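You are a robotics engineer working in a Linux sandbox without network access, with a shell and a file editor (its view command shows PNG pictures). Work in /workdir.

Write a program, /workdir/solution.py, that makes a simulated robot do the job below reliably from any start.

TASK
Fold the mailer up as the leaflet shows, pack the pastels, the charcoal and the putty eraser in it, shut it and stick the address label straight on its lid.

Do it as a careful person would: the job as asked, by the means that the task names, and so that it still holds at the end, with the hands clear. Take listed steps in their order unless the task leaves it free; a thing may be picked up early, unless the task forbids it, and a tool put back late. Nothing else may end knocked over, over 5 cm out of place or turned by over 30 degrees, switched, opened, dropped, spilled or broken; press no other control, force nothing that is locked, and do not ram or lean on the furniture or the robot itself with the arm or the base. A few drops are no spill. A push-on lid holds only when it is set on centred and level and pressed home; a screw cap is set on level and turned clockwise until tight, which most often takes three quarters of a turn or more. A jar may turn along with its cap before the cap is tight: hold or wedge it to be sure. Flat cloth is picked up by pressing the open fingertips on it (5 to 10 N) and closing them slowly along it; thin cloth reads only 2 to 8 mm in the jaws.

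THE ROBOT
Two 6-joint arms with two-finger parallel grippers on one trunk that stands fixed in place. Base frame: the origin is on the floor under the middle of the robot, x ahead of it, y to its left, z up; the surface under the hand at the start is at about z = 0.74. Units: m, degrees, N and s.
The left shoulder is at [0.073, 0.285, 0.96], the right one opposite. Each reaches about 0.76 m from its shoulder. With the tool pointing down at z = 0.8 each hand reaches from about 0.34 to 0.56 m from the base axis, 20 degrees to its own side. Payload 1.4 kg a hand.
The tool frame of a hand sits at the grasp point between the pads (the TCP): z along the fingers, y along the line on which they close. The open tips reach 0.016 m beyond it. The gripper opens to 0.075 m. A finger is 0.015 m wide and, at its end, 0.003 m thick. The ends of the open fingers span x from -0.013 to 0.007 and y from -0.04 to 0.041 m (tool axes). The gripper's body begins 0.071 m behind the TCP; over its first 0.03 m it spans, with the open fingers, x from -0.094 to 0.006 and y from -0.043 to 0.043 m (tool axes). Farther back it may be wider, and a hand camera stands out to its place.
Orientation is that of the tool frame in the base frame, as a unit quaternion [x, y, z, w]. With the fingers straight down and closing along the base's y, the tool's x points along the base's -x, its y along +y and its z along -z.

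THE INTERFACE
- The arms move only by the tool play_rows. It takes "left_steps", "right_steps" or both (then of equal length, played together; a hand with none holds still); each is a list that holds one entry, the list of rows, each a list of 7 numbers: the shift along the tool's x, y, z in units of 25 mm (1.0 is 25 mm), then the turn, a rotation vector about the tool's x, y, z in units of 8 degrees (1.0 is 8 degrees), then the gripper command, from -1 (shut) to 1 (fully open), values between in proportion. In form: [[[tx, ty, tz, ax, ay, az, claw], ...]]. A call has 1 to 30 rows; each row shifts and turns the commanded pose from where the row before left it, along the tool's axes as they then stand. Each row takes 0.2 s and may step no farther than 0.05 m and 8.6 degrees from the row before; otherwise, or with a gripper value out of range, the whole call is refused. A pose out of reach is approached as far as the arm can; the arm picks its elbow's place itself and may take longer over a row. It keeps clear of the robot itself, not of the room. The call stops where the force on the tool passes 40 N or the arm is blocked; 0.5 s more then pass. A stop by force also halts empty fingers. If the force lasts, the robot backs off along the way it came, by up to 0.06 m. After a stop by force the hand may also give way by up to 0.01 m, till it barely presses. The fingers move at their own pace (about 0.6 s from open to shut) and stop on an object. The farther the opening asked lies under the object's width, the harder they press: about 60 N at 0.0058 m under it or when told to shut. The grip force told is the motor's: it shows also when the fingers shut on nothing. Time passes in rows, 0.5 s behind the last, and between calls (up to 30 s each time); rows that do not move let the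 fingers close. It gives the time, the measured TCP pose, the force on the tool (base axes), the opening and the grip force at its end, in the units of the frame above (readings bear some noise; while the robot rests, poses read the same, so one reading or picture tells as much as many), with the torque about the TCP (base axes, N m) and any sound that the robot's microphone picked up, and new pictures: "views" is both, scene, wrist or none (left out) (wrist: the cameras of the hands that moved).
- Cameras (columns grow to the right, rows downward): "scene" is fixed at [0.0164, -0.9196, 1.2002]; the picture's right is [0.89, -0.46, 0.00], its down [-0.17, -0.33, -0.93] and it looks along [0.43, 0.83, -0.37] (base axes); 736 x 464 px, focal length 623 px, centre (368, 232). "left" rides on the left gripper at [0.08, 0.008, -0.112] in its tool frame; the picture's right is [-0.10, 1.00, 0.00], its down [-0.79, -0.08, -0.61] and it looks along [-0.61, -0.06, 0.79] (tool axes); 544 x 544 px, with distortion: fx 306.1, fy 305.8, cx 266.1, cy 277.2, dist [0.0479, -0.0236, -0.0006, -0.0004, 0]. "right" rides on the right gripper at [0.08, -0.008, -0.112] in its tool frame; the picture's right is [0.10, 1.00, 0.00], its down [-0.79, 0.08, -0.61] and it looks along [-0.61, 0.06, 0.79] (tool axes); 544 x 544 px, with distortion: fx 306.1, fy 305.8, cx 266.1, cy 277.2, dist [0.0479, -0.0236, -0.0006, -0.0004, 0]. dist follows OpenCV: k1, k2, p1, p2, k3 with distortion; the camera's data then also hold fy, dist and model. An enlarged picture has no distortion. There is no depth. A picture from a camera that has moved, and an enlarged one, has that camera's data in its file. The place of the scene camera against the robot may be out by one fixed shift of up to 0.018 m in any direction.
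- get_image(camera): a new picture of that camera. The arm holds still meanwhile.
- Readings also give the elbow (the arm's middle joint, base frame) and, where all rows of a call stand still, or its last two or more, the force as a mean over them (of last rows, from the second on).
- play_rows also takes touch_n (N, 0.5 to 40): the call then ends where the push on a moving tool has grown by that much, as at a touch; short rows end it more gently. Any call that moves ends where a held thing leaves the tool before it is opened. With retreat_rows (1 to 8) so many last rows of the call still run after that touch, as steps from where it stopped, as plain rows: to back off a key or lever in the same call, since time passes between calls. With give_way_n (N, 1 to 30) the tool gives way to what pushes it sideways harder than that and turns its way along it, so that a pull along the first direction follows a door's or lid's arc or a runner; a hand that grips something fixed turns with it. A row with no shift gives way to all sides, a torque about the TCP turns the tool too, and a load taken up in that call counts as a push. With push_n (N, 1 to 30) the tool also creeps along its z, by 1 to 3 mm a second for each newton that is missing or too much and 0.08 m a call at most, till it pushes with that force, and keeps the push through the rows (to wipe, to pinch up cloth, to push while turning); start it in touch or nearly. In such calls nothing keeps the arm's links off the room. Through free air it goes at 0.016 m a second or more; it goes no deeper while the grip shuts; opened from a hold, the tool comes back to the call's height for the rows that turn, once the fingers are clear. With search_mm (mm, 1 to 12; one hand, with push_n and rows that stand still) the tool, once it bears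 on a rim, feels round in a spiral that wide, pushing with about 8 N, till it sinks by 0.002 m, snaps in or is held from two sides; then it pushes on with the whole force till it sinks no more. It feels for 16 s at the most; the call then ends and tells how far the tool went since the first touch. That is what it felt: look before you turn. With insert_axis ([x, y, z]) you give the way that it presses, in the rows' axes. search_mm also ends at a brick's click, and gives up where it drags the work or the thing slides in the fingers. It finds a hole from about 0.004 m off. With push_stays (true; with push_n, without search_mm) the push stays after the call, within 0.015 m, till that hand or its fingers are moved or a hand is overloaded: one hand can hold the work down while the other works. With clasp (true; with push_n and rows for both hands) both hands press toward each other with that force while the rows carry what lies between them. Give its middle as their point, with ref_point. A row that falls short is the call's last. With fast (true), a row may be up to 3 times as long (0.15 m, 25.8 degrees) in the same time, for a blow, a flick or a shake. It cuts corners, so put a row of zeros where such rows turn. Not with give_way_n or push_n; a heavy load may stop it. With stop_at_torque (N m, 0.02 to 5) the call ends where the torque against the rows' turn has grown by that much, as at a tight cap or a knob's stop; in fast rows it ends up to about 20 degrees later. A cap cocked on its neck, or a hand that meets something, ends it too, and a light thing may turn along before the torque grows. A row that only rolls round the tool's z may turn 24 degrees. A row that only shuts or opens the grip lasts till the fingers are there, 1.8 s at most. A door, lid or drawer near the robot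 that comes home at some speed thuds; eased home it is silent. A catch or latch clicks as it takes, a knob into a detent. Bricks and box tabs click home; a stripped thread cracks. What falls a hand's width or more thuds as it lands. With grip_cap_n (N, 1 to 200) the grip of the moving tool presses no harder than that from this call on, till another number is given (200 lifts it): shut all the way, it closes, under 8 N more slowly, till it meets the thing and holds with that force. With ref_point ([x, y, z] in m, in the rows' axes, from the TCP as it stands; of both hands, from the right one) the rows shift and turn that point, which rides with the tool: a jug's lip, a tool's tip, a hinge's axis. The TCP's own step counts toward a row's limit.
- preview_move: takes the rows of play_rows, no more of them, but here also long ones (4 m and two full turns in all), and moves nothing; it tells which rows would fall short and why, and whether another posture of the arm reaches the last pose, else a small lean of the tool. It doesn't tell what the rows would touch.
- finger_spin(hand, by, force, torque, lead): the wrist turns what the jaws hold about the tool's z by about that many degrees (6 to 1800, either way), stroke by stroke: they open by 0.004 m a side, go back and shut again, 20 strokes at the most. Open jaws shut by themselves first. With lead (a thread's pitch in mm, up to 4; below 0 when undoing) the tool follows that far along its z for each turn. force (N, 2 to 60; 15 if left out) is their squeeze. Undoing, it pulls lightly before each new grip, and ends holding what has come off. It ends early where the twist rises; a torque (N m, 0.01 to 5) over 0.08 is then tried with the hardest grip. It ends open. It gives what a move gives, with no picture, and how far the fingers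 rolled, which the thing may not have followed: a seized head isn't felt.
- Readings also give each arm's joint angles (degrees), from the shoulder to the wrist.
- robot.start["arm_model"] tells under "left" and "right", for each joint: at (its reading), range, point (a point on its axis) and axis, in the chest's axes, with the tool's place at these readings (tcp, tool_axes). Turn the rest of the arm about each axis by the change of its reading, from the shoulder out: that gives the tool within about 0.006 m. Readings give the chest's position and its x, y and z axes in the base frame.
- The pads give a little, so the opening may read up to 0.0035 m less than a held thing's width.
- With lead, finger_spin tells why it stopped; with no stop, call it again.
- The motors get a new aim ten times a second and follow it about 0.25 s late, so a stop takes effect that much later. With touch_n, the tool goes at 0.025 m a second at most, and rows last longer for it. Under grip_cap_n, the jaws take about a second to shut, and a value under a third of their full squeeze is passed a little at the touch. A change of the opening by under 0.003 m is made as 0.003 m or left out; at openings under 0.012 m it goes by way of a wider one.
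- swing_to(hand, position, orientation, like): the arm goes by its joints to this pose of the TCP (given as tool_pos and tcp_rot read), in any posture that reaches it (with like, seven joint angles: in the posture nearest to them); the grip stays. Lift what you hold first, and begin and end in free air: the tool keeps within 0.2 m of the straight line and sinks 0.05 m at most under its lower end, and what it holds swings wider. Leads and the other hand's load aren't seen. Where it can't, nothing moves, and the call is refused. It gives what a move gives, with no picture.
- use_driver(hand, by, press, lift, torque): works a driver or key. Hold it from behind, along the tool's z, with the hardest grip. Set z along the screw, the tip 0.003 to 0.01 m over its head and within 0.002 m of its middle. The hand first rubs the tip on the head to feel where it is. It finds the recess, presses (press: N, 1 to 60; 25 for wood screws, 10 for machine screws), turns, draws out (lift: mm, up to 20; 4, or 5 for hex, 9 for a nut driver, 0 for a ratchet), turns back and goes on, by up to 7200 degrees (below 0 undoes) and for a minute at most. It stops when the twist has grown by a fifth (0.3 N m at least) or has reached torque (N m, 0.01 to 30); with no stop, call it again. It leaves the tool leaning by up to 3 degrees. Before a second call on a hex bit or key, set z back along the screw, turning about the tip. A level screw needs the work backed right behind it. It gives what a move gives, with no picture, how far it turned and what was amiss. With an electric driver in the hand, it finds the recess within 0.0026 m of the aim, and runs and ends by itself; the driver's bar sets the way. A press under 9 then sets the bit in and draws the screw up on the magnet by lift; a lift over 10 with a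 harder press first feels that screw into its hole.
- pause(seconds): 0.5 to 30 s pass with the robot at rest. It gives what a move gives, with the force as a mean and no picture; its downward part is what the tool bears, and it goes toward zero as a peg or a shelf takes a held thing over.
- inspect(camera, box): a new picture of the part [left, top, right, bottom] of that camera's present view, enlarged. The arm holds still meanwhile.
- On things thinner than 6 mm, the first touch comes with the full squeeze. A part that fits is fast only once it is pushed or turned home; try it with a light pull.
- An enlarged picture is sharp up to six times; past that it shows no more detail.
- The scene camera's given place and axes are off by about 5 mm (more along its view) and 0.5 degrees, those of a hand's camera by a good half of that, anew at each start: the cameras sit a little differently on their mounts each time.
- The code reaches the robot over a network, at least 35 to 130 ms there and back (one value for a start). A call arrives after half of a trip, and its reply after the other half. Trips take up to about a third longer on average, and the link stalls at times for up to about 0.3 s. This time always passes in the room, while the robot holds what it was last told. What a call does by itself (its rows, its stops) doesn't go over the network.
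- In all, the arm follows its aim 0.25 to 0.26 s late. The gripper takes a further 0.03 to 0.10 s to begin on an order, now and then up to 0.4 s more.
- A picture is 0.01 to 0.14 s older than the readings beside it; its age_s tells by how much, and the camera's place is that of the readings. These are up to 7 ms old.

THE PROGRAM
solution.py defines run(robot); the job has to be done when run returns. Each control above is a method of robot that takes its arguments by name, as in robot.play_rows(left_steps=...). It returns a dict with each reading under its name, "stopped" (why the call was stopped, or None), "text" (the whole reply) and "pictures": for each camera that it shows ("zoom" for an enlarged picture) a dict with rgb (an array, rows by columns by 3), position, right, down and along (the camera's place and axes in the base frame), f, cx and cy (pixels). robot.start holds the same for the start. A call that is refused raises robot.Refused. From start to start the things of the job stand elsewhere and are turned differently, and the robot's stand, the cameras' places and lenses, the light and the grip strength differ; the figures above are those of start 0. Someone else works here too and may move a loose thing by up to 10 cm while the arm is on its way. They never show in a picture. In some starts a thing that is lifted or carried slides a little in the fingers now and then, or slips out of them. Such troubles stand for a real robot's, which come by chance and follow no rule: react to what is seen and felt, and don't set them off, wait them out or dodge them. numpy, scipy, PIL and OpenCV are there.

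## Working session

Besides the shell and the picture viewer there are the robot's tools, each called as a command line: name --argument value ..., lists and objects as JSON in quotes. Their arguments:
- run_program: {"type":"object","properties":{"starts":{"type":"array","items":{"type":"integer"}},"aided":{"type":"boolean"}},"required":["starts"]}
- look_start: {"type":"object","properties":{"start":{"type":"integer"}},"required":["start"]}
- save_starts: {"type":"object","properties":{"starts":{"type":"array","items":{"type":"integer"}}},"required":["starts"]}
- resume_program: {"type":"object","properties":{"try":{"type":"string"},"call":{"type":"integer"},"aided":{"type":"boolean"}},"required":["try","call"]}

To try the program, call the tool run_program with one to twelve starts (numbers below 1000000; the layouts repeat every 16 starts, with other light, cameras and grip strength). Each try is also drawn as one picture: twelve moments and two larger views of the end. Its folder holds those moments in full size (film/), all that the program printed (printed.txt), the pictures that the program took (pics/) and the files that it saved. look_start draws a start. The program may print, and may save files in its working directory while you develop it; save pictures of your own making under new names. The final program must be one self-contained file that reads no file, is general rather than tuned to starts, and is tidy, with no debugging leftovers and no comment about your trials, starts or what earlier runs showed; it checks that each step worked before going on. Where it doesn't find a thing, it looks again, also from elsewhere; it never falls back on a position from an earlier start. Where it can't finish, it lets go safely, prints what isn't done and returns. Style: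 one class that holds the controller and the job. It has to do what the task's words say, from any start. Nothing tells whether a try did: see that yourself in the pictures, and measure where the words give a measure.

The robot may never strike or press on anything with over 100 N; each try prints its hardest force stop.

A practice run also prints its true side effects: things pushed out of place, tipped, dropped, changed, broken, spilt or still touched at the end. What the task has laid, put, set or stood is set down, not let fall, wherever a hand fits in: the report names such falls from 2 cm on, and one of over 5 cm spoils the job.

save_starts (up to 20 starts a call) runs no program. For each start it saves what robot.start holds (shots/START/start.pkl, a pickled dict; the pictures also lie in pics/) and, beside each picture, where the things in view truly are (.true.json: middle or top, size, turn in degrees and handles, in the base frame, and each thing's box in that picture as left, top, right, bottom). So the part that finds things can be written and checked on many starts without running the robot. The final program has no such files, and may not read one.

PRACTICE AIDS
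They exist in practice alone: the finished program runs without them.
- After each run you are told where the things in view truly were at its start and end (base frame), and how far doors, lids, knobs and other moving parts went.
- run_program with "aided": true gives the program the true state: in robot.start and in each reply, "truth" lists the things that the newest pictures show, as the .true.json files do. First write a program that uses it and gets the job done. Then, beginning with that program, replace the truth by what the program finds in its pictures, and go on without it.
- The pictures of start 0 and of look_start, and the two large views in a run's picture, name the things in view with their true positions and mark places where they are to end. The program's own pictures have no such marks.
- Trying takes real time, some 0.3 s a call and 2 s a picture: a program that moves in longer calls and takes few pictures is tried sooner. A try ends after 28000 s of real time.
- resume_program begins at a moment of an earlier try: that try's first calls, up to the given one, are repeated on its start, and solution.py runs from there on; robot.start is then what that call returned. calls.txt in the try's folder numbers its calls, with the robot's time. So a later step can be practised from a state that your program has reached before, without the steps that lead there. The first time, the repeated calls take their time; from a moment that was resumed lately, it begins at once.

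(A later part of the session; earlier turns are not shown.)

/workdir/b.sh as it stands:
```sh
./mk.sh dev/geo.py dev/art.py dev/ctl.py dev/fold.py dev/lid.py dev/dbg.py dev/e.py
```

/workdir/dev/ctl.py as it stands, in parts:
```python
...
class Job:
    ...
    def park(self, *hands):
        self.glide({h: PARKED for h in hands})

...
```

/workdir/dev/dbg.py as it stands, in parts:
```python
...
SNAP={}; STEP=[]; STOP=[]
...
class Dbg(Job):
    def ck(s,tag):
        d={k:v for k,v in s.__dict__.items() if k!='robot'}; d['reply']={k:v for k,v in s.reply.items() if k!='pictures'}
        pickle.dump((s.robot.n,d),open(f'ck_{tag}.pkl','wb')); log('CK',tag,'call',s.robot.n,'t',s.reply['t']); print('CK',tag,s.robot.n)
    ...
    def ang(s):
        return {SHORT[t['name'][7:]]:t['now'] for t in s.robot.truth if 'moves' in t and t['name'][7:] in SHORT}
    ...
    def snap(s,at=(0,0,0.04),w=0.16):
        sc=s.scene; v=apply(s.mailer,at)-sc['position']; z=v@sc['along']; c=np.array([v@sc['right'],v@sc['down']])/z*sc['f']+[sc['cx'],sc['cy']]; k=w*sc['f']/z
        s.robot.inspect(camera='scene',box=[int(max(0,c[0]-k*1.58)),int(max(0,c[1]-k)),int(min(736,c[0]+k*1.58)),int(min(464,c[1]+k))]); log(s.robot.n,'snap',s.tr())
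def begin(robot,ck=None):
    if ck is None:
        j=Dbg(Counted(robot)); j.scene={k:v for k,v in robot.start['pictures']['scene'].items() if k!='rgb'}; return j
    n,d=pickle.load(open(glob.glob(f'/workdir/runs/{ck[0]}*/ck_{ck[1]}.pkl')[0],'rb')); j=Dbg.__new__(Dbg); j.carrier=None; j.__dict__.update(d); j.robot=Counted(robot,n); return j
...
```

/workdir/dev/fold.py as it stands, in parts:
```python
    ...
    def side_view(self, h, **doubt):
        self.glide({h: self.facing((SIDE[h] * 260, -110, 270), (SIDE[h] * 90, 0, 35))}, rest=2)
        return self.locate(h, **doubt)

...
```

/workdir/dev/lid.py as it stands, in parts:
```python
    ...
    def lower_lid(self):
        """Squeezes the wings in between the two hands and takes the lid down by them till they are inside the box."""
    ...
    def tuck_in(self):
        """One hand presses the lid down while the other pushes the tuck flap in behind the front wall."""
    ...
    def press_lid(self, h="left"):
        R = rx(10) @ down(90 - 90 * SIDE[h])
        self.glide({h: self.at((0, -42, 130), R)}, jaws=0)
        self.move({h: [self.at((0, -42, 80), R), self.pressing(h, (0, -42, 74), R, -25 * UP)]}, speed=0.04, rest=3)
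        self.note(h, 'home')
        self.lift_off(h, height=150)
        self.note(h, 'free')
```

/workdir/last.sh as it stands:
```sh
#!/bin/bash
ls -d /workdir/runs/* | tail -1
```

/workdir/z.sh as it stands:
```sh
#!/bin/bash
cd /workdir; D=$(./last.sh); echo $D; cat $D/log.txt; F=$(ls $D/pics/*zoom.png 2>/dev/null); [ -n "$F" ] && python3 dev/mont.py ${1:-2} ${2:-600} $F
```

```bash
cd /workdir && cat dev/geo.py dev/art.py
```

```text
from types import SimpleNamespace

import cv2
import numpy as np
from scipy.spatial.transform import Rotation

HANDS = ("left", "right")
OTHER = {"left": "right", "right": "left"}
SIDE = {"left": -1, "right": 1}
TABLE = 0.74
CARD = 0.003
TIP = 0.016
MM = 0.001


# ---------------------------------------------------------------- geometry

def turn(axis, degrees):
    return cv2.Rodrigues(np.array(axis, float) * np.radians(degrees))[0]


def rx(degrees):
    return turn((1, 0, 0), degrees)


def ry(degrees):
    return turn((0, 1, 0), degrees)


def rz(degrees):
    return turn((0, 0, 1), degrees)


def pose(p=(0, 0, 0), R=np.eye(3)):
    T = np.eye(4)
    T[:3, :3], T[:3, 3] = R, p
    return T


def inv(T):
    return pose(-T[:3, :3].T @ T[:3, 3], T[:3, :3].T)


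def apply(T, points):
    return np.asarray(points, float) @ T[:3, :3].T + T[:3, 3]


def twist(v):
    return pose(v[:3], cv2.Rodrigues(np.array(v[3:6], float))[0])


def untwist(T):
    return np.r_[T[:3, 3], Rotation.from_matrix(T[:3, :3]).as_rotvec()]


def unit(v):
    v = np.asarray(v, float)
    return v / (np.linalg.norm(v, axis=-1, keepdims=True) + 1e-12)


def flat_pose(x, y, yaw, z=TABLE):
    return pose((x, y, z), rz(yaw))


def yaw_of(T):
    return np.degrees(np.arctan2(T[1, 0], T[0, 0]))


def down(camera):
    """Tool orientation with the fingers straight down and the camera's side toward that azimuth."""
    return rz(camera) @ np.diag([1.0, -1.0, -1.0])


def aim(along, camera):
    z = unit(along)
    x = unit(np.asarray(camera, float) - z * (z @ camera))
    return np.column_stack([x, np.cross(z, x), z])


def hand_at(point, R, local=(0, 0, TIP)):
    """Tool pose that puts the tool's point `local` on `point`."""
    return pose(np.asarray(point, float) - R @ np.asarray(local, float), R)


def blend(A, B, u):
    w = Rotation.from_matrix(A[:3, :3].T @ B[:3, :3]).as_rotvec()
    return pose(A[:3, 3] + u * (B[:3, 3] - A[:3, 3]), A[:3, :3] @ cv2.Rodrigues(w * u)[0])


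def shifted(T, by):
    return pose(T[:3, 3] + by, T[:3, :3])


def inside(polygon, points):
    a, b = polygon, np.roll(polygon, -1, 0)
    x, y = points[:, :1], points[:, 1:2]
    crossing = (b[:, 0] - a[:, 0]) * (y - a[:, 1]) / (b[:, 1] - a[:, 1] + 1e-12) + a[:, 0]
    return (((a[:, 1] > y) != (b[:, 1] > y)) & (x < crossing)).sum(1) % 2 == 1


def outline(polygon, step):
    """Points along an anticlockwise polygon, with their outward normals."""
    points, normals = [], []
    for a, b in zip(polygon, np.roll(polygon, -1, 0)):
        length, along = np.linalg.norm(b - a), unit(b - a)
        n = int(round((length - 2 * MM) / step))
        for i in range(n):
            points.append(a + along * (MM + (length - 2 * MM) * (i + 0.5) / n))
            normals.append((along[1], -along[0]))
    return np.array(points), np.array(normals)


# ---------------------------------------------------------------- the mailer
# Its frame lies on the table under the middle of its floor: y toward the lid,
# x to the right as seen from the front wall. A crease angle is 0 when flat.

def build_panels():
    def mirrored(half):
        return half + [(-x, y) for x, y in half[::-1]]

    ear = [(95, 61.5), (145.5, 61.5), (149.1, 65), (149.1, 111.6), (123.5, 125.6), (95, 127.3)]
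    wing = [(87.1, 131.5), (97, 133.5), (107, 137.3), (117, 143.8), (127, 152.6), (137.8, 165.2),
            (148.2, 180.2), (148.2, 215.7), (87.1, 237)]
    inner = [(176, -56), (244, -53.2), (244, -42), (245, -41), (245, -21), (244, -20)]
    parts = {
        "base": (None, (0, 0), (1, 0), mirrored([(98.3, -59), (98.3, 59)])),
        "front": ("base", (0, -59), (-1, 0),
                  mirrored([(0, -118), (8, -121.3), (11.2, -129.3), (95, -129.3), (95, -59)])[:-1]),
        "back": ("base", (0, 59), (1, 0), mirrored([(95, 59), (95, 129), (87.3, 129), (87.3, 130.1)])),
        "lid": ("back", (0, 130.1), (1, 0), mirrored([(87.3, 130.1), (87.3, 244.3)])),
        "tuck": ("lid", (0, 244.3), (1, 0),
                 mirrored([(82.2, 244.3), (82.1, 287), (79.6, 297.2), (73.2, 304.4), (66, 307.7), (58, 308.4)])),
    }
    for side, tag in ((1, "R"), (-1, "L")):
        for name, parent, x, shape in (
                ("fear", "front", 95, [(x, -y) for x, y in ear]),
                ("bear", "back", 95, ear),
                ("outer", "base", 98.3, [(98.3, -60.2), (169.3, -60.2), (169.3, 60.2), (98.3, 60.2)]),
                ("top", "outer" + tag, 169.3, [(169.3, -56.2), (176, -56), (176, 56), (169.3, 56.2)]),
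                ("inner", "top" + tag, 176, inner + [(x, -y) for x, y in inner[::-1]]),
                ("wing", "lid", 87.1, wing)):
            parts[name + tag] = (parent, (side * x, 0), (0, -side), [(side * u, v) for u, v in shape])
    panels = {}
    for name, (parent, pivot, axis, shape) in parts.items():
        shape = np.array(shape, float) * MM
        if cv2.contourArea(shape.astype("f4"), oriented=True) < 0:
            shape = shape[::-1]
        on_crease = shape[np.abs((shape - np.array(pivot) * MM) @ (axis[1], axis[0])) < MM / 10] @ axis
        panels[name] = SimpleNamespace(parent=parent, shape=shape, axis=np.array([*axis, 0.0]),
                                       stiffness=0.058 * np.ptp(on_crease) if parent else 0,
                                       pivot=np.array([pivot[0] * MM, pivot[1] * MM, CARD / 2]))
    return panels


PANELS = build_panels()
SLOTS = [np.array([(sx * x, sy * y) for x, y in ((89, 18.7), (93.6, 18.7), (93.6, 42.9), (89, 42.9))][::-sx * sy]) * MM
         for sx in (1, -1) for sy in (1, -1)]


def panel_poses(angles):
    poses = {"base": np.eye(4)}
    for name, panel in PANELS.items():
        if panel.parent:
            R = turn(panel.axis, angles.get(name, 0.0))
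            poses[name] = poses[panel.parent] @ pose(panel.pivot - R @ panel.pivot, R)
    return poses


def crease_moment(name, angle, rest=0.0):
    """What it takes (N m) to bend a crease from where it rests to this angle."""
    give = angle - rest
    return PANELS[name].stiffness * np.sign(give) * min(abs(give), max(20, abs(angle) / 2))


def grip_on(panel, point, along, camera):
    """A pinch on a panel's faces: the fingertips' place (mm), their way and the camera's side, on the flat blank."""
    return SimpleNamespace(panel=panel, pose=pose((point[0] * MM, point[1] * MM, CARD / 2),
                                                  aim((*along, 0), (*camera, 0))))


def blank_edges():
    """Points on the rim of the flat blank and of its slots, with tangents and outward directions."""
    points, normals = [], []
    for panel in PANELS.values():
        p, n = outline(panel.shape, 5 * MM)
        free = ~np.any([inside(other.shape, p + n * d * MM) for other in PANELS.values() for d in (0.5, 5)], 0)
        points.append(p[free])
        normals.append(n[free])
    for slot in SLOTS:
        p, n = outline(slot, 2.5 * MM)
        points.append(p)
        normals.append(n)
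    p, n = np.vstack(points), np.vstack(normals)
    zero = np.zeros(len(p))
    return np.c_[p, zero + CARD], np.c_[-n[:, 1], n[:, 0], zero], np.c_[n, zero]


BLANK = blank_edges()


# ---------------------------------------------------------------- the hand

MOUNTS = {hand: pose((0.0795, 0.0072 * s, -0.1125), Rotation.from_matrix(np.transpose(
    [(-0.098 * s, 0.995, 0), (-0.787, -0.0775 * s, -0.612), (-0.609, -0.06 * s, 0.791)])).as_matrix())
    for hand, s in (("left", 1), ("right", -1))}
FINGER_HULLS = [np.array(hull) * MM for hull in (
    [(7, 0, 16), (7, 2, 16), (-7.5, 0, 16), (7, 6, -13), (-35, 0, -25), (7, 0, -30)],
    [(7, 6, -13), (7, 0, -13), (-35, 0, -25), (7, 26, -62), (7, 27, -82), (7, 0, -82), (-92, 0, -62), (-92, 25, -72)])]
PALM_HULL = np.array([(x, y, z) for x in (7, -70) for y in (-47, 47) for z in (-74, -125)]) * MM
WRIST_HULLS = [np.array([(x, y, z) for x in xs for y in (-w, w) for z in zs]) * MM
               for xs, w, zs in (((-80, -10), 35, (-125, -205)), ((-10, 104), 20, (-107, -139)))]
BALL = unit([(x, y, z) for x in (-1, 0, 1) for y in (-1, 0, 1) for z in (-1, 0, 1)]) * 50 * MM


def hand_hulls(gap):
    return [(hull + (0, gap / 2, 0)) * (1, s, 1) for hull in FINGER_HULLS for s in (1, -1)] + [PALM_HULL]


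def finger_ribs():
    """Points along the edges of the shut fingers' lower half."""
    ribs = [[(7, 2, 16), (7, 6, -13), (7, 16, -42)], [(-7.5, 2, 16), (-20, 5, -13), (-48, 12, -42)],
            [(-7.5, 0, 16), (-27, 0, -13), (-52, 0, -42)]]
    points = np.vstack([np.linspace(a, b, 20) for rib in ribs for a, b in zip(rib, rib[1:])])
    return np.vstack([points, points * (1, -1, 1)]) * MM - (0, 0, TIP)


RIBS = finger_ribs()


def finger_edges(gap):
    """Points on the fingers' outline as the hand's camera sees it, with tangents and outward directions."""
    runs = [((7, 2.15, 8), (7, 4.95, -8), (0, 1, 0), 6), ((7, 8.15, -20), (7, 20.6, -50), (0, 1, 0), 6),
            ((4.3, 0.9, 15.5), (4.3, 1.1, 15.5), (0, 0, 1), 3)]
    if gap > 0.05:
        runs.append(((-12.9, 0, 8), (-35.2, 0, -25), (-1, 0, 0), 6))
    rows = [np.array([(a + u * np.subtract(b, a)) * MM + (0, gap / 2, 0), unit(np.subtract(b, a)), out]) * (1, s, 1)
            for s in (1, -1) for a, b, out, n in runs for u in np.linspace(0, 1, n)]
    return tuple(np.transpose(rows, (1, 0, 2)))


# ---------------------------------------------------------------- pictures

def make_view(picture):
    """A picture without distortion and colour cast, with the channels that the finders use."""
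    K = np.array([[picture["f"], 0, picture["cx"]], [0, picture.get("fy", picture["f"]), picture["cy"]], [0, 0, 1.0]])
    rgb = np.array(picture["rgb"])
    valid = np.full(rgb.shape[:2], 255, "u1")
    if "dist" in picture:
        rgb, valid = (cv2.undistort(im, K, np.array(picture["dist"], float)) for im in (rgb, valid))
    valid = cv2.erode((valid > 250).astype("u1"), np.ones((5, 5), "u1"), borderValue=0)
    soft = cv2.GaussianBlur(rgb.astype("f4"), (0, 0), 1.5).reshape(-1, 3)
    pale = soft[(np.ptp(soft, axis=1) < 0.3 * soft.max(1)) & (soft.max(1) > 25)]
    pale = pale[pale[:, 1] >= np.median(pale[:, 1])] if len(pale) > 100 else np.ones((1, 3))
    colour = (rgb / np.median(pale / pale[:, 1:2], 0)).astype("f4")
    chroma = colour[..., 1:].mean(2) - colour[..., 0]
    teal = cv2.GaussianBlur(chroma, (0, 0), 1) / (cv2.GaussianBlur(colour[..., 1], (0, 0), 1) + 12)
    axes = Rotation.from_matrix(np.column_stack([picture[k] for k in ("right", "down", "along")]))
    return SimpleNamespace(K=K, colour=colour, chroma=chroma, teal=teal, grey=colour.mean(2), valid=valid,
                           T=pose(picture["position"], axes.as_matrix()))


def project(view, points):
    return points[:, :2] / np.maximum(points[:, 2:], 1e-3) * view.K[[0, 1], [0, 1]] + view.K[:2, 2]


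def sample(image, pixels):
    pixels = np.asarray(pixels, "f4")
    if not len(pixels):
        return np.zeros(pixels.shape[:-1] + image.shape[2:], "f4")
    u, v = (pixels[..., i].reshape(len(pixels), -1) for i in (0, 1))
    return cv2.remap(image.astype("f4"), u, v, cv2.INTER_LINEAR).reshape(pixels.shape[:-1] + image.shape[2:])


def hide(view, hulls, margin):
    """Marks what these convex bodies (camera frame) cover as not to be used."""
    mask = np.zeros_like(view.valid)
    for hull in hulls:
        hull = hull[hull[:, 2] > 0.015]
        if len(hull) > 2:
            cv2.fillConvexPoly(mask, cv2.convexHull(project(view, hull).astype("i4")), 1)
    view.valid = view.valid & (1 - cv2.dilate(mask, np.ones((2 * margin + 1,) * 2, "u1")))


def edge_pixels(view, T, edges):
    """Pixels of 3-D edge points (T: their frame in the camera's) and the outward normals there."""
    points, tangents, outward = edges
    pixels = project(view, apply(T, points))
    along = project(view, apply(T, points + MM * tangents)) - pixels
    normals = unit(np.c_[along[:, 1], -along[:, 0]])
    side = ((project(view, apply(T, points + MM * outward)) - pixels) * normals).sum(1)
    return pixels, normals * np.where(side < 0, -1, 1)[:, None]


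def find_steps(image, pixels, normals, reach, sign):
    """Offset along each normal to the best rise (sign 1), fall (-1) or either (0), and its strength."""
    k = np.arange(-reach - 2, reach + 2.01, 0.5)
    line = pixels[:, None] + k[None, :, None] * normals[:, None]
    across = np.c_[-normals[:, 1], normals[:, 0]][:, None]
    profile = sum(sample(image, line + o * across) for o in (-1.2, 0, 1.2)) / 3
    kernel = np.array([[-1, -2, -2.5, -1.7, 0, 1.7, 2.5, 2, 1]], "f4") / 7.2
    slope, k = cv2.filter2D(profile, -1, kernel)[:, 3:-3], k[3:-3]
    slope = slope * sign if sign else np.abs(slope)
    mid = slope[:, 1:-1]
    score = np.where((mid >= slope[:, :-2]) & (mid >= slope[:, 2:]), mid * np.exp(-0.5 * (k[1:-1] / reach) ** 2), 0)
    i, rows = score.argmax(1) + 1, np.arange(len(pixels))
    a, b, c = slope[rows, i - 1], slope[rows, i], slope[rows, i + 1]
    return k[i] + np.clip(0.25 * (a - c) / (a - 2 * b + c - 1e-9), -0.25, 0.25), np.where(score.max(1) > 0, b, 0)


def solve(residual, x, prior, spread, scale, sigma=None, rounds=3):
    """Robust least squares with a Gaussian prior; returns the values, their information and the residuals."""
    for _ in range(rounds):
        r = residual(x)
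        J = np.column_stack([(residual(x + d) - r) / 1e-3 for d in np.diag(spread * 1e-3)])
        w = 1 / (1 + (r / scale) ** 2) ** 2 / (sigma or 0.6 * scale) ** 2
        H = J.T @ (J * w[:, None]) + np.eye(len(x))
        x = x - spread * np.linalg.solve(H, J.T @ (w * r) + (x - prior) / spread)
    return x, H / np.outer(spread, spread), residual(x)


def table_map(view, z, xs, ys):
    """Pixels of a grid of places at height z."""
    gx, gy = np.meshgrid(xs, ys)
    points = apply(inv(view.T), np.stack([gx, gy, np.full_like(gx, z)], -1).reshape(-1, 3))
    pixels = project(view, points)
    pixels[points[:, 2] < 0.02] = -9
    return pixels.reshape(*gx.shape, 2)


def find_blank(view):
    """Rough place of the flat blank, and the share of it that the picture confirms."""
    cell = 4 * MM
    xs, ys = np.arange(-0.2, 1.0, cell), np.arange(-0.65, 0.7, cell)
    pixels = table_map(view, TABLE + CARD, xs, ys)
    votes = (np.where(sample(view.teal, pixels) > 0.25, 1, -1) * (sample(view.valid, pixels) > 0.9)).astype("f4")
    found = []
    for yaw in range(-165, -14, 3):
        stencil = np.zeros((170, 170), "u1")
        for panel in PANELS.values():
            corners = panel.shape @ rz(yaw)[:2, :2].T / cell + 85
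            cv2.fillPoly(stencil, [np.round(corners * 16).astype("i4")], 1, shift=4)
        _, best, _, (i, j) = cv2.minMaxLoc(cv2.matchTemplate(votes, stencil.astype("f4"), cv2.TM_CCORR))
        found.append((best / stencil.sum(), xs[i + 85], ys[j + 85], yaw))
    share, x, y, yaw = max(found)
    return flat_pose(x, y, yaw), share


def fit_blank(view, mailer):
    """The flat blank's pose in the camera's frame, its information, and the share of its rim that fits."""
    T0, x = inv(view.T) @ mailer, np.zeros(6)
    spread = np.array([0.02] * 3 + [0.06] * 3)
    for reach in (25, 18, 12, 8, 5, 3, 2, 2):
        T = twist(x) @ T0
        pixels, normals = edge_pixels(view, T, BLANK)
        shown = (apply(T, BLANK[0])[:, 2] > 0.03) & (sample(view.valid, pixels) > 0.99)
        offset, strength = find_steps(view.chroma, pixels, normals, reach, -1)
        goal = pixels + (offset[:, None] + 0.3) * normals
        use = shown & (strength > 5) & (sample(view.valid, goal) > 0.99) & (sample(view.teal, goal - 3 * normals) > 0.2)
        if use.sum() < 60:
            return T, None, 0.0
        x, H, r = solve(lambda x: ((project(view, apply(twist(x) @ T0, BLANK[0][use])) - goal[use]) * normals[use]).sum(1),
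                        x, np.zeros(6), spread, reach * (0.4 if reach > 4 else 0.3))
    return twist(x) @ T0, H, (np.abs(r) < 1).sum() / shown.sum()


def fit_mount(hand, views):
    """Where the camera sits on the hand, from the outline of the fingers in its pictures."""
    x, spread = np.zeros(6), np.array([1.6 * MM, 1.6 * MM, 3 * MM, 0.004, 0.004, 0.004])
    for reach in (10, 6, 3, 2):
        marks = []
        for view in views:
            edges = finger_edges(view.gap)
            pixels, normals = edge_pixels(view, inv(MOUNTS[hand] @ twist(x)), edges)
            offset, strength = find_steps(view.grey, pixels, normals, reach, 1)
            use = strength > 6
            marks.append((edges[0][use], (pixels + offset[:, None] * normals)[use], normals[use]))
        points, goal, normals = (np.vstack(part) for part in zip(*marks))
        x = solve(lambda x: ((project(views[0], apply(inv(MOUNTS[hand] @ twist(x)), points)) - goal) * normals).sum(1),
                  x, np.zeros(6), spread, reach * 0.4)[0]
    return MOUNTS[hand] @ twist(x)


# ---------------------------------------------------------------- the arms

JOINTS = [0, 1, 3, 4, 5, 6]
# An arm's errors: joint offsets, sag per N m of weight (joints 2 to 4), shift and tilt of its foot, shift of its hand.
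ERROR_MEAN = np.r_[np.zeros(6), 0, 0.3, 0.38, np.zeros(9)]
ERROR_SPREAD = np.r_[0.8, 0.8, 1.5, 2.5, 2.5, 2.5, 0.04, 0.08, 0.2, [4 * MM] * 3, [0.005] * 3, [0.7 * MM] * 3]
PLAY = np.array([0.11, 0.05, 0, 0, 0.05, 0.05])
STIFFNESS = np.array([250, 300, 300, 18, 13, 11])


def make_chain(model, chest):
    axes = unit(np.array(model["axis"])[JOINTS])
    cross = [np.cross(np.eye(3), a) for a in axes]
    return SimpleNamespace(at=np.array(model["at"])[JOINTS], limits=np.array(model["range"])[JOINTS], axes=axes,
                           points=np.array(model["point"])[JOINTS] + chest, cross=[(K, K @ K) for K in cross],
                           tool=pose(model["tcp"] + chest, Rotation.from_matrix(np.transpose(model["tool_axes"])).as_matrix()))


def forward(chain, q):
    """The tool's pose, and a point on each joint's axis with that axis."""
    R, t, points, axes = np.eye(3), np.zeros(3), [], []
    for angle, point, axis, (K, KK) in zip(np.radians(q - chain.at), chain.points, chain.axes, chain.cross):
        points.append(R @ point + t)
        axes.append(R @ axis)
        R = R + R @ (np.sin(angle) * K + (1 - np.cos(angle)) * KK)
        t = points[-1] - R @ point
    return pose(t, R) @ chain.tool, np.array(points), np.array(axes)


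def true_forward(chain, errors, q):
    T, P, A = forward(chain, q)
    masses = np.array([0.9, 0.46, 0.4, 0.7, 1.3])
    places = np.array([(P[2] + P[3]) / 2, (P[3] + P[4]) / 2, P[5], apply(T, (-0.04, 0, -0.1)), (P[1] + P[2]) / 2])
    bent = q + errors[:6]
    for j, part in ((1, slice(0, 5)), (2, slice(0, 4)), (3, slice(1, 4))):
        arm = masses[part] @ (places[part] - P[j])
        bent[j] -= errors[5 + j] * 9.81 * (A[j, 0] * arm[1] - A[j, 1] * arm[0])
    foot = pose(chain.points[0])
    return foot @ twist(errors[9:15]) @ inv(foot) @ forward(chain, bent)[0] @ pose(errors[15:18])


def any_inverse(chain, errors, goal):
    """As `inverse`, from postures that point the arm at the goal."""
    reach = goal[:3, 3] - 0.2 * goal[:3, 2] - chain.points[0]
    swing = chain.axes[0, 2] * np.degrees(np.arctan2(reach[1], reach[0]))
    for roll in (0, -90, 90):
        q, margin = inverse(chain, errors, goal, (swing, 20, 95, 60, 90, roll))
        if margin > 0:
            break
    return q, margin


def inverse(chain, errors, goal, q):
    """Joint readings that bring the hand to `goal`, and how many degrees they stay within the joints' ends."""
    q = np.array(q, float)
    for _ in range(25):
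        T = true_forward(chain, errors, q)
        miss = np.r_[goal[:3, 3] - T[:3, 3], 0.2 * cv2.Rodrigues(goal[:3, :3] @ T[:3, :3].T)[0].ravel()]
        if np.linalg.norm(miss) < 5e-5:
            return q, min((q - chain.limits[:, 0]).min(), (chain.limits[:, 1] - q).min())
        T, P, A = forward(chain, q)
        J = np.vstack([np.cross(A, T[:3, 3] - P).T, 0.2 * A.T])
        step = np.degrees(np.linalg.solve(J.T @ J + 1e-5 * np.eye(6), J.T @ miss))
        q += step * min(1, 25 / np.abs(step).max())
        q[2] = max(q[2], 1)
    return q, -99


# ---------------------------------------------------------------- the folded mailer in a picture

def build_rim():
    """Points on every panel's outline: their panel, place, outward direction, and whether the edge is a cut one."""
    rows = []
    for i, (name, panel) in enumerate(PANELS.items()):
        for shape in [panel.shape] + (SLOTS if name == "base" else []):
            p, n = outline(shape, 4 * MM)
            joined = np.any([inside(other.shape, p + 0.4 * MM * n) for other in PANELS.values() if other is not panel], 0)
            rows.append(np.c_[np.full(len(p), i), p, n, ~joined])
    rows = np.vstack(rows)
    zero = np.zeros(len(rows))
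    return SimpleNamespace(panel=rows[:, 0].astype(int), points=np.c_[rows[:, 1:3], zero + CARD / 2],
                           outward=np.c_[rows[:, 3:5], zero], cut=rows[:, 5] > 0)


RIM = build_rim()


def rim_edges(T, angles):
    """The outline of each panel's face that is turned to the camera; T is the mailer's pose in the camera's frame."""
    poses = T @ np.array(list(panel_poses(angles).values()))
    R, t = poses[RIM.panel, :3, :3], poses[RIM.panel, :3, 3]
    points, outward = np.einsum("nij,nj->ni", R, RIM.points) + t, np.einsum("nij,nj->ni", R, RIM.outward)
    face = -R[:, :, 2] * np.sign((R[:, :, 2] * points).sum(1))[:, None]
    tangents = np.cross(face, outward)
    round_edge = unit(np.cross(tangents, points))
    round_edge *= np.sign((round_edge * outward).sum(1))[:, None]
    return points + CARD / 2 * np.where(RIM.cut[:, None], face, round_edge), tangents, outward, face, poses


def card_depth(poses, view, pixels):
    """How far along the view each pixel's ray meets a panel other than its own."""
    rays = np.c_[(pixels - view.K[:2, 2]) / view.K[[0, 1], [0, 1]], np.ones(len(pixels))]
    depth = np.full(len(pixels), np.inf)
    for i, (panel, P) in enumerate(zip(PANELS.values(), poses)):
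        eye, way = inv(P)[:3, 3], rays @ P[:3, :3]
        t = (CARD / 2 - eye[2]) / (way[:, 2] + 1e-12)
        spots = eye[:2] + t[:, None] * way[:, :2]
        near = np.flatnonzero((t > 0) & (t < depth) & (RIM.panel != i)
                              & (spots > panel.shape.min(0)).all(1) & (spots < panel.shape.max(0)).all(1))
        near = near[inside(panel.shape, spots[near])]
        depth[near] = t[near]
    return depth


def shown_rim(view, T, angles):
    """The rim's pixels and normals, and where on it the card's colour should be seen to end."""
    points, tangents, outward, face, poses = rim_edges(T, angles)
    pixels, normals = edge_pixels(view, np.eye(4), (points, tangents, outward))
    within, beyond = (card_depth(poses, view, pixels + d * normals) for d in (-2, 4))
    cut_width = ((project(view, points - CARD * face) - pixels) * normals).sum(1) * RIM.cut
    broad = ((pixels - project(view, points - 25 * MM * outward)) * normals).sum(1) > 4
    clear = np.minimum(within, beyond) > points[:, 2] - CARD
    framed = (sample(view.valid, pixels - 3 * normals) > 0.99) & (sample(view.valid, pixels + 3 * normals) > 0.99)
    return pixels, normals, clear & broad & framed & (points[:, 2] > 0.03) & (np.isinf(beyond) | (cut_width > 1.3))


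def agreement(view, T, angles, edges=True):
    """How well the picture shows the mailer in this place and shape."""
    stencil = np.zeros(view.votes.shape, "u1")
    for panel, P in zip(PANELS.values(), panel_poses(angles).values()):
        corners = apply(T @ P, np.c_[panel.shape, np.full(len(panel.shape), CARD / 2)])
        corners[:, 2] = np.maximum(corners[:, 2], 0.02)
        cv2.fillPoly(stencil, [np.round(project(view, corners) * 8 - 4).astype("i4")], 1, shift=4)
    score = 4 * view.votes[stencil > 0].sum()
    if edges:
        pixels, normals, shown = shown_rim(view, T, angles)
        teal = [sample(view.teal, pixels[shown] + d * normals[shown]) for d in (-4, 0, 1.5, 3)]
        score += 40 * (np.clip((teal[0] - np.min(teal[1:], 0)) / 0.2, 0, 1) * (teal[0] > 0.2) - 0.4).sum()
    return score


def fit_mailer(view, mailer, angles, doubt, loose):
    """The mailer's place and crease angles, and for each panel how many points of its rim fit and should show.

    `doubt` gives the range to search for each crease that may stand anywhere; the `loose` ones are about known."""
    view.votes = cv2.resize((np.clip((view.teal - 0.22) * 12, -1, 1) * view.valid).astype("f4"), None, fx=0.5, fy=0.5,
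                            interpolation=cv2.INTER_AREA)
    names = list(doubt) + [name for name in loose if name not in doubt]
    camera = inv(view.T)

    def state(x):
        return (twist(x[3:9]) @ camera @ mailer @ flat_pose(*x[:3], 0), {**angles, **dict(zip(names, x[9:]))})

    x = np.r_[np.zeros(9), [angles.get(name, 0.0) for name in names]]
    for step in (32, 16, 8, 4, 2):
        for i, name in enumerate(doubt, 9) if step in (32, 4) else ():
            trials = [np.r_[x[:i], angle, x[i + 1:]] for angle in np.arange(*doubt[name], 3.0)]
            x = max([x] + trials, key=lambda x: agreement(view, *state(x), edges=step < 8))
        sizes = np.r_[MM, MM, 0.3, np.zeros(6), np.full(len(doubt), 0.5), np.zeros(len(names) - len(doubt))]
        moves = [sign * step * d for d in np.diag(sizes)[sizes > 0] for sign in (1, -1)]
        best = agreement(view, *state(x), edges=False)
        for _ in range(6 if step > 2 else 0):
            scores = [agreement(view, *state(x + d), edges=False) for d in moves]
            if max(scores) < best + 60 * step:
                break
            x, best = x + moves[int(np.argmax(scores))], max(scores)
    prior = x.copy()
    spread = np.r_[0.01, 0.01, 4, [MM] * 3, [0.005] * 3, np.full(len(names), 4.0)]
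    for reach in (10, 7, 5, 3, 2, 2):
        pixels, normals, shown = shown_rim(view, *state(x))
        offset, strength = find_steps(view.chroma, pixels, normals, reach, -1)
        goal = pixels + (offset[:, None] + 0.3) * normals
        card = sample(view.teal, goal - 3 * normals)
        use = shown & (strength > 4) & (card > 0.2) & (sample(view.teal, goal + 1.5 * normals) < 0.75 * card)
        if use.sum() < 25:
            return None
        x, H, r = solve(lambda x: ((project(view, rim_edges(*state(x))[0][use]) - goal[use]) * normals[use]).sum(1),
                        x, prior, spread, max(reach * 0.4, 0.8), rounds=2)
    good = np.bincount(RIM.panel[use][np.abs(r) < 1.3], minlength=len(PANELS))
    return SimpleNamespace(mailer=mailer @ flat_pose(*x[:3], 0), angles=state(x)[1], T=state(x)[0],
                           sigma=np.sqrt(np.diag(np.linalg.inv(H))), share=good.sum() / shown.sum(),
                           good=dict(zip(PANELS, good)),
                           shown=dict(zip(PANELS, np.bincount(RIM.panel[shown], minlength=len(PANELS)))))
```

```bash
cd /workdir && ./z.sh 2 600 | tail -50; cat dev/dry.py dev/sim.py dev/t4.py dev/t3.py
```

```text
/workdir/runs/056_start13
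267 pinched l p -46.0,-60.5,47.5 d 1,1,0 F -0,-1,-0 g3 M(0.362,0.047,0.742,-88.0,t0) 
269 clamped l p -51.0,-59.8,45.7 d -11,-8,-10 F 1,0,20 g3 M(0.386,0.004,0.742,-89.0,t0) 
274 SEE r 0.87/241 mv -3.1,-0.3,0.2 err 1,4,-1 lid=-22
278 pinched l p -107.8,69.4,129.4 d -2,2,1 F -0,2,-0 g2 M(0.382,0.003,0.744,-89.0,t2) lid=-20 wingL=23 wingR=23
278 pinched r p 109.2,70.6,126.2 d 1,1,4 F 0,7,-1 g2 
280 bent l p -86.1,60.1,136.2 d 2,-1,0 F -4,-4,-2 g2 M(0.386,0.005,0.748,-91.0,t2) wingL=94 wingR=90
281 eased l p -98.0,59.0,132.9 d -1,2,2 F 0,-0,-2 g2 M(0.383,0.003,0.745,-90.0,t1) lid=-21 wingL=62 wingR=61
283 let go l p -124.0,32.8,188.5 d -2,-8,-1 F 2,3,0 g30 M(0.385,0.003,0.741,-91.0,t0) wingL=55 wingR=52
286 SEE r 0.75/212 mv -0.5,-2.4,-1.2 err -1,2,-0 lid=-23 wingL=10 wingR=54
CK wings call 287 t 743.4
290 pinched l p -45.7,-60.0,48.4 d 1,0,-1 F -0,3,4 g3 M(0.383,0.003,0.742,-90.0,t0) back=90
292 clamped l p -48.2,-61.4,45.9 d -20,-7,-14 F -3,-0,23 g3 M(0.384,0.0,0.742,-90.0,t0) 
295 pinched r p 16.1,91.0,201.4 d -1,3,4 F -3,6,4 g2 M(0.385,0.0,0.741,-90.0,t0) back=89 lid=-19 tuck=32
297 bent r p 18.2,138.5,105.8 d -2,-12,-33 F 1,9,7 g2 M(0.378,-0.005,0.742,-91.0,t0) back=91 front=90 lid=-76 tuck=153
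298 snap 
299 eased r p 18.2,105.3,174.1 d -2,-2,2 F 3,0,0 g2 M(0.38,-0.004,0.742,-90.0,t0) lid=-40 tuck=96
301 let go r p 42.0,56.5,209.2 d 5,-5,-1 F -2,3,0 g30 tuck=92
308 SEE r 0.80/241 mv 2.9,-7.3,-0.6 err 1,2,-1 lid=-42 tuck=96(92)
CK tuck call 309 t 812.5
312 wings l p -72.4,56.2,165.8 d 3,1,1 F -1,-3,-1 g0 M(0.384,0.047,0.741,-95.0,t0) lid=-42 wingL=55 wingR=53
312 wings r p 74.1,57.4,162.6 d -4,1,4 F -0,4,-0 g0 
313 wings l p -74.0,-30.4,94.9 d 2,1,-1 F -2,1,2 g0 
313 wings r p 72.1,-31.7,93.4 d 1,3,-0 F 2,-0,3 g0 
314 lowered l p -74.0,-30.3,94.9 d 2,1,-1 F -2,0,2 g0 
315 snap 
316 released l p -133.9,-25.7,162.2 d -0,-5,3 F 0,-0,-3 g0 
319 SEE r 0.68/173 mv -48.5,3.4,-5.3 err 3,1,-1 topL=68(84) lid=-1(-42) wingR=87(53) tuck=96(92)
CK low call 319 t 842.1
"offline dry run: reach + clearances. usage: from dry import *"
exec(open('/workdir/dev/sim.py').read())
import sys
def log(*a): pass
exec(''.join(open('/workdir/dev/'+f).read() for f in ('ctl.py','fold.py','lid.py')))
class Dry(Job):
    def __init__(s,x0,y0,yaw=-90):
        s.real={h:np.eye(4) for h in HANDS}; Job.__init__(s,SimpleNamespace(start=_s)); s.home=s.mailer=flat_pose(x0,y0,yaw); s.gaps={h:0.075 for h in HANDS}; s.real={}; s.rec=[]; s.loaded={}
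        for h in HANDS: s.aimed[h]=PARKED.copy(); s.goal[h]=s.real[h]=s.posed(h,PARKED)
        s.reply=dict(s.reply,stopped=None,text='')
    def note(s,*a): pass
    def dwell(s,*a): pass
    def locate(s,*a,**k): return True
    def settle(s,*a,**k): pass
    def turning(s,paths,states,**o):
        for i,st in enumerate(states):
            s.angles.update(st); s.fine=False; s.move({h:p[i] for h,p in paths.items()},**{k:(v[i] if isinstance(v,list) else v) for k,v in o.items()}); s.fine=True
    def hand(s,h): return s.real[h]
    def gap(s,h): return s.gaps[h]
    def pressing(s,h,point,R,force,local=POINT,moment=(0,0,0)):
        T=Job.pressing(s,h,point,R,force,local,moment); s.loaded[id(T)]=(T,s.at(point,R,local)); return T
    def move(s,paths,speed=0.15,rest=0,jaws=None,**o):
        paths={h:[p] if isinstance(p,np.ndarray) else list(p) for h,p in paths.items()}; n=max(map(len,paths.values()))
        f=sys._getframe(1); names=[]
        while f and f.f_code.co_name not in('<module>','trial'): names.append(f'{f.f_code.co_name}:{f.f_lineno}' if not names or names[-1].startswith(('glide','hover','turning')) else f.f_code.co_name); f=f.f_back
        tag='<'.join(k for k in names if not k.startswith(('glide','hover','turning','<')) and k!='f')
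        for i in range(n):
            A=dict(s.real); G=dict(s.goal); B={}
            for h,p in paths.items():
                T=p[min(i,len(p)-1)]; B[h]=s.loaded[id(T)][1] if id(T) in s.loaded else s.real[h] if T is s.goal[h] else T; s.goal[h]=T
                if jaws is not None: s.gaps[h]=(max(jaws,3) if o.get('grip_cap_n',200)==200 else jaws+13)*MM
            m=max(1,int(max(max(np.linalg.norm(untwist(inv(A[h])@B[h])[:3])/0.03,np.linalg.norm(untwist(inv(A[h])@B[h])[3:])/0.2) for h in B)+0.5))
            m=m if getattr(s,'fine',True) else 1
            for k in range(1,m+1):
                mg={}
                for h in B:
                    s.real[h]=blend(A[h],B[h],k/m); s.aimed[h],mg[h]=inverse(s.chain[h],s.errors[h],blend(G[h],s.goal[h],k/m),s.aimed[h])
                s.rec.append((tag,dict(s.real),dict(s.gaps),dict(s.aimed),mg,s.mailer,dict(s.angles)))
        return True
def report(j,lim=dict(margin=6,hands=20,body=25,card=3),skip={}):
    worst={}
    def put(k,tag,v,extra=''):
        if v<lim[k] and ((k,tag) not in worst or v<worst[k,tag][0]): worst[k,tag]=(v,extra)
    for tag,T,g,q,mg,M,ang in j.rec:
        held={}
        for h in mg:
            put('margin',tag,mg[h],h[0]+str(np.round(q[h]).astype(int))); put('body',tag,1000*platform(T[h],g[h]),h[0])
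            for n,d in to_panels(inv(M)@T[h],g[h],ang,q=q[h],h=h,M=M,skip=[n for n,P in panel_poses(ang).items() if P[2,2]>0.99 or any(k in tag and n.startswith(v) for k,v in skip.items())]).items():
                if n!='table' and not (d<0 and g[h]<0.004 and h in held.get(n[:5],())): put('card',tag,1000*d,h[0]+' '+n)
        if np.linalg.norm(T['left'][:3,3]-T['right'][:3,3])<0.33: put('hands',tag,1000*between(T['left'],g['left'],T['right'],g['right'],q['left'],q['right']))
    for (k,tag),(v,e) in worst.items(): print(f'   {k} {v:.0f} {tag} {e}')
def trial(fn,places,**kw):
    for p in places:
        j=Dry(*p); print(p)
        try: fn(j)
        except Unfinished as e:
            import traceback; print('   FAIL',e,[f'{f.name}:{f.lineno}' for f in traceback.extract_tb(e.__traceback__)[2:-2]])
        report(j,**kw)
    return j
"offline tools: clearance + drawing"
exec(open('/workdir/dev/geo.py').read()+open('/workdir/dev/art.py').read())
import pickle,glob,json
from scipy.spatial import ConvexHull,cKDTree
np.set_printoptions(precision=3,suppress=True,linewidth=200)
_s=pickle.load(open('/workdir/shots/13/start.pkl','rb'))
CH={h:make_chain(_s['arm_model'][h],np.array(_s['chest position'])) for h in HANDS}
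Q0={h:np.array(_s[h+'_joint angles'])[JOINTS] for h in HANDS}
ERR=ERROR_MEAN
def rx(a): return turn((1,0,0),a)
def ry(a): return turn((0,1,0),a)
def ori(az,tx=0,ty=0):
    z=-unit([np.tan(np.radians(tx)),np.tan(np.radians(ty)),1]); ax=np.cross((0,0,-1),z); n=np.linalg.norm(ax)
    R=aim((0,0,-1),(np.cos(np.radians(az)),np.sin(np.radians(az)),0))
    return (turn(ax/n,np.degrees(np.arcsin(n))) if n>1e-9 else np.eye(3))@R
def surf(h,step=0.004):
    H=ConvexHull(h); out=[]
    for t in H.simplices:
        a,b,c=h[t]; n=int(max(np.linalg.norm(a-b),np.linalg.norm(a-c),np.linalg.norm(b-c))/step)+1
        u,v=np.meshgrid(np.arange(n+1)/n,np.arange(n+1)/n); k=u+v<=1+1e-9
        out.append(a+u[k][:,None]*(b-a)+v[k][:,None]*(c-a))
    p=np.vstack(out); _,i=np.unique(np.round(p/step*1.5),axis=0,return_index=True); return p[i]
def box(x,y,z): return np.array([(a,b,c) for a in x for b in y for c in z])*MM
def cyl(c,r,z): return np.array([(c+r*np.cos(a),r*np.sin(a),k) for a in np.arange(12)*np.pi/6 for k in z])*MM
FING=[np.array(h)*MM for h in([(7,0,16),(7,2,16),(-7.5,0,16),(-7.5,2,16),(7,6,-13),(-27,0,-13),(-20,5,-13),(7,0,-13)],
  [(7,6,-13),(7,0,-13),(-27,0,-13),(-20,5,-13),(7,16,-42),(7,0,-42),(-52,0,-42),(-48,12,-42)],
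  [(7,16,-42),(7,0,-42),(-52,0,-42),(-48,12,-42),(7,26,-62),(7,27,-78),(7,0,-78),(-92,0,-62),(-92,0,-72),(-92,22,-72)])]
BODY=[box((-82,-5),(-43,43),(-71,-92)),cyl(-44,30,(-90,-195)),box((-20,80),(-7,7),(-121,-135)),box((72,104),(-20,20),(-107,-139))]
def hulls(gap): return [(h+(0,gap/2,0))*(1,s,1) for h in FING for s in(1,-1)]+BODY
_F=np.vstack([surf(h) for h in FING]); _B=np.vstack([surf(h,0.006) for h in BODY])
def cloud(gap): return np.vstack([(_F+(0,gap/2,0))*(1,s,1) for s in(1,-1)]+[_B])
def ik(h,T,q=None):
    if q is not None:
        r=inverse(CH[h],ERR,T,q)
        if r[1]>0: return r
    return any_inverse(CH[h],ERR,T)
def spheres(h,T,q):
    Tn,P,A=forward(CH[h],q); P=apply(T@inv(Tn),P); w=apply(T,(-0.044,0,-0.166))
    S=[(P[3]+u*(w-P[3]),0.047) for u in(0,0.5,1)]+[(P[2]+u*(P[3]-P[2]),0.038) for u in np.linspace(0,1,10)]
    return np.array([s[0] for s in S]),np.array([s[1] for s in S])
def between(TL,gL,TR,gR,qL=None,qR=None):
    a,b=apply(TL,cloud(gL)[::2]),apply(TR,cloud(gR)[::2]); ta,tb=cKDTree(a),cKDTree(b); d=ta.query(b,distance_upper_bound=0.04)[0].min()
    if qL is not None:
        (ca,ra),(cb,rb)=spheres('left',TL,qL),spheres('right',TR,qR)
        d=min(d,(tb.query(ca)[0]-ra).min(),(ta.query(cb)[0]-rb).min(),(np.linalg.norm(ca[:,None]-cb,axis=2)-ra[:,None]-rb).min())
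    return d
def to_panels(T,gap,angles,skip=(),q=None,h=None,M=None):
    "T in mailer frame; least distance to each panel (mid-plane distance minus half card)"
    pts=apply(T,cloud(gap)); rad=np.zeros(len(pts))
    if q is not None:
        c,r=spheres(h,M@T,q); pts=np.vstack([pts,apply(inv(M),c)]); rad=np.r_[rad,r]
    out={'table':(pts[:,2]-rad).min()}
    for n,P in panel_poses(angles).items():
        if n in skip: continue
        l=apply(inv(P),pts); dz=np.abs(l[:,2]-CARD/2); k=dz-rad<0.04
        if not k.any(): continue
        sh=PANELS[n].shape; xy=l[k,:2]; a,b=sh,np.roll(sh,-1,0); e=b-a
        t=np.clip(((xy[:,None]-a)*e).sum(2)/((e*e).sum(1)+1e-12),0,1); d=np.linalg.norm(xy[:,None]-a-t[...,None]*e,axis=2).min(1)
        ins=inside(sh,xy); d0=d.copy(); d[ins]=0; out[n]=(np.hypot(d,dz[k])-rad[k]).min()-CARD/2
        if out[n]<0 and ins.any():
            z=l[k,2][ins]-CARD/2; cut=ins&(dz[k]<0.003)
            if cut.any(): out[n]=min(out[n],-min(min(z.max(),-z.min())+CARD/2,d0[cut].max()))
    return out
def platform(T,gap):
    p=apply(T,cloud(gap)); return np.hypot(np.maximum(p[:,0]-0.15,0),np.maximum(p[:,2]-0.825,0)).min()
def draw(items,angles,size=420,views=((0,90),(0,0),(90,0)),centre=(0,0.02,0.08),span=0.5):
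    "items: (T in mailer frame,gap,colour). views: (azimuth, elevation) orthographic"
    ims=[]
    for az,el in views:
        R=rx(el-90)@rz(-az); im=np.full((size,size,3),255,'u1'); polys=[]
        f=lambda p:((apply(pose(R=R),np.asarray(p)-centre)[:,:2]*(1,-1)/span+0.5)*size).astype('i4')
        dep=lambda p:(R@np.mean(p,0))[2]
        for n,P in panel_poses(angles).items():
            p=apply(P,np.c_[PANELS[n].shape,np.full(len(PANELS[n].shape),CARD/2)]); polys.append((dep(p),f(p),(0,170,170)))
        for T,gap,col in items:
            for hh in hulls(gap): p=apply(T,hh); polys.append((dep(p),cv2.convexHull(f(p))[:,0],col))
        for _,p,col in sorted(polys,key=lambda a:a[0]):
            o=im.copy(); cv2.fillPoly(o,[p],col); im=cv2.addWeighted(o,0.45,im,0.55,0); cv2.polylines(im,[p],True,tuple(c//2 for c in col),1,cv2.LINE_AA)
        ims.append(im)
    return np.hstack(ims)
def save(im,name='/workdir/v/m.png'): cv2.imwrite(name,im[...,::-1])
POSES=np.load('/workdir/dev/poses.npy')
__name__='x'; exec(open('/workdir/dev/t3.py').read())
SK={'clamp':('front',),'fold_wings':('wing',),'overfold<fold_tuck':('tuck',),'fold_tuck':('tuck','front')}
def f(j):
    j.angles.update(TRAY); j.fold_wings(); j.fold_tuck(); j.lower_lid(); j.park(*HANDS); j.tuck_in(); j.park('right'); j.press_lid()
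trial(f,[(0.39,0)],skip=SK,lim=dict(margin=10,hands=20,body=60,card=12))
exec(open('/workdir/dev/dry.py').read())
TRAY={'front':89,'back':89,'lid':-22,**{k+t:v for k,v in(('fear',90),('bear',90),('outer',90),('top',88),('inner',92)) for t in 'LR'}}
def scan(h,grip,states,x0=0.37,y0=0,extra={}):
    j=Dry(x0,y0); j.angles.update(TRAY); j.angles.update(extra); q=None; mg=[]; cl=[]; 
    for st in states:
        T=j.at(*j.held(grip,**st)); q,m=(ik(h,T) if q is None else inverse(CH[h],ERR,T,q)); mg.append(m)
        d=to_panels(inv(j.mailer)@T,0.003,{**j.angles,**st},skip=[grip.panel],q=q,h=h,M=j.mailer); k=min(d,key=d.get); cl.append((d[k]*1000,k)); cl.append((platform(T,0.003)*1000-40,'body'))
    return f"margin {min(mg):.0f}@{np.argmin(mg)} clear {min(cl)[0]:.0f} {min(cl)[1]}@{cl.index(min(cl))//2} q{np.round(q).astype(int)}"
if __name__=='__main__':
  h,s='right',1
  print('TUCK')
  for extra in ({},{'wingL':88,'wingR':88}):
    for diag in (0,25):
      for cam in (1,-1):
        g=grip_on('tuck',(20*cam,272),(-np.tan(np.radians(diag)),-1),(cam,0))
        print(bool(extra),diag,cam,scan(h,g,[dict(lid=a,tuck=b) for a,b in np.linspace((-22,32),(-65,150),9)],extra=extra))
  print('WING')
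  for extra in ({},{'tuck':90}):
    for lid in (-30,-10):
      for diag in (40,55,70):
        for cam in (1,-1):
          g=grip_on('wingR',(112,190),(-np.tan(np.radians(diag)),-1),(0,cam))
          print(bool(extra),lid,diag,cam,scan(h,g,[dict(lid=lid,wingR=b) for b in np.linspace(15,146,10)],extra=extra))
```

View /workdir/v/m.png

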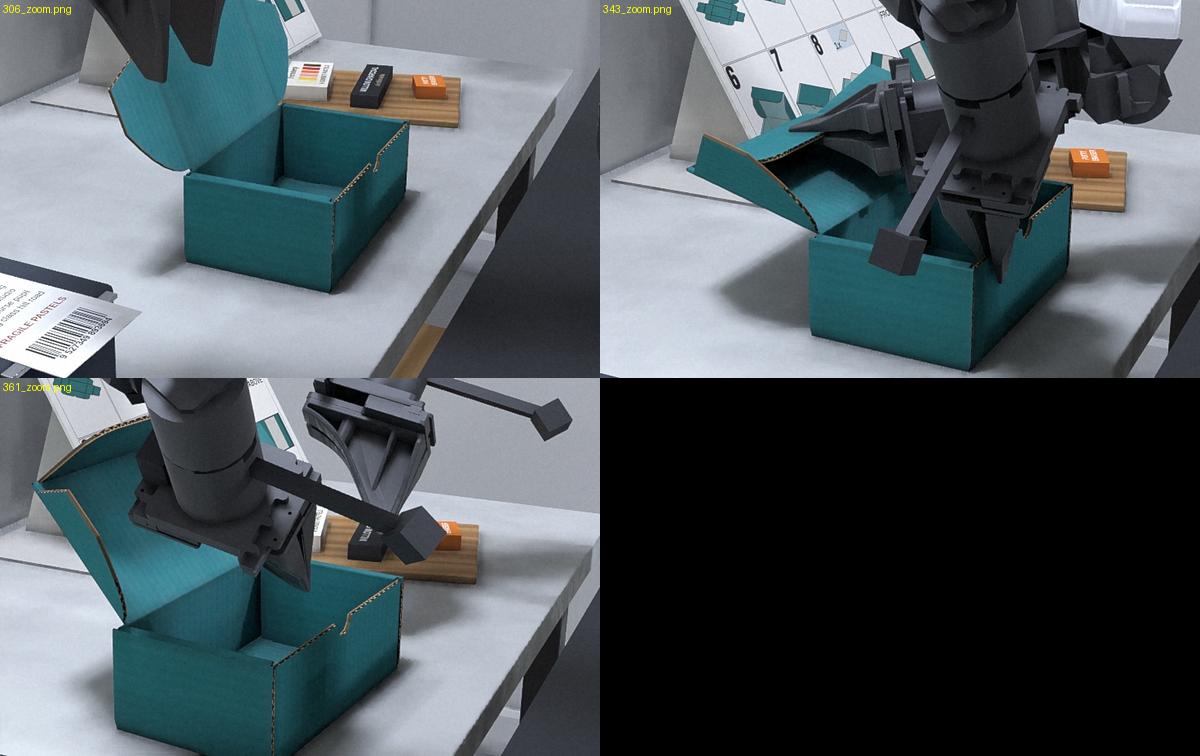

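```bash
cd /workdir && cat > dev/e.py <<'E'
def exp(robot):
    j=begin(robot,('056_start13','tuck')); j.robot.truth=robot.start['truth']
    j.angles.update(wingL=55,wingR=53,tuck=92)
    SNAP['lowered']=((0,0,0.09),0.14); SNAP['wings']=((0,0,0.09),0.14); STEP[:]=[2,3]
    j.lower_lid(); j.park('left'); j.side_view('right',lid=(-50,70)); j.ck('low')
    if j.ang().get('wingR',90)<80: return
    SNAP['tuck65']=((0,0,0.07),0.12)
    j.tuck_in(); j.park('right'); j.ck('shut'); j.press_lid(); j.park('left'); j.snap((0,0,0.05),0.1); j.ck('home')
E
./b.sh
```

```text
built
```

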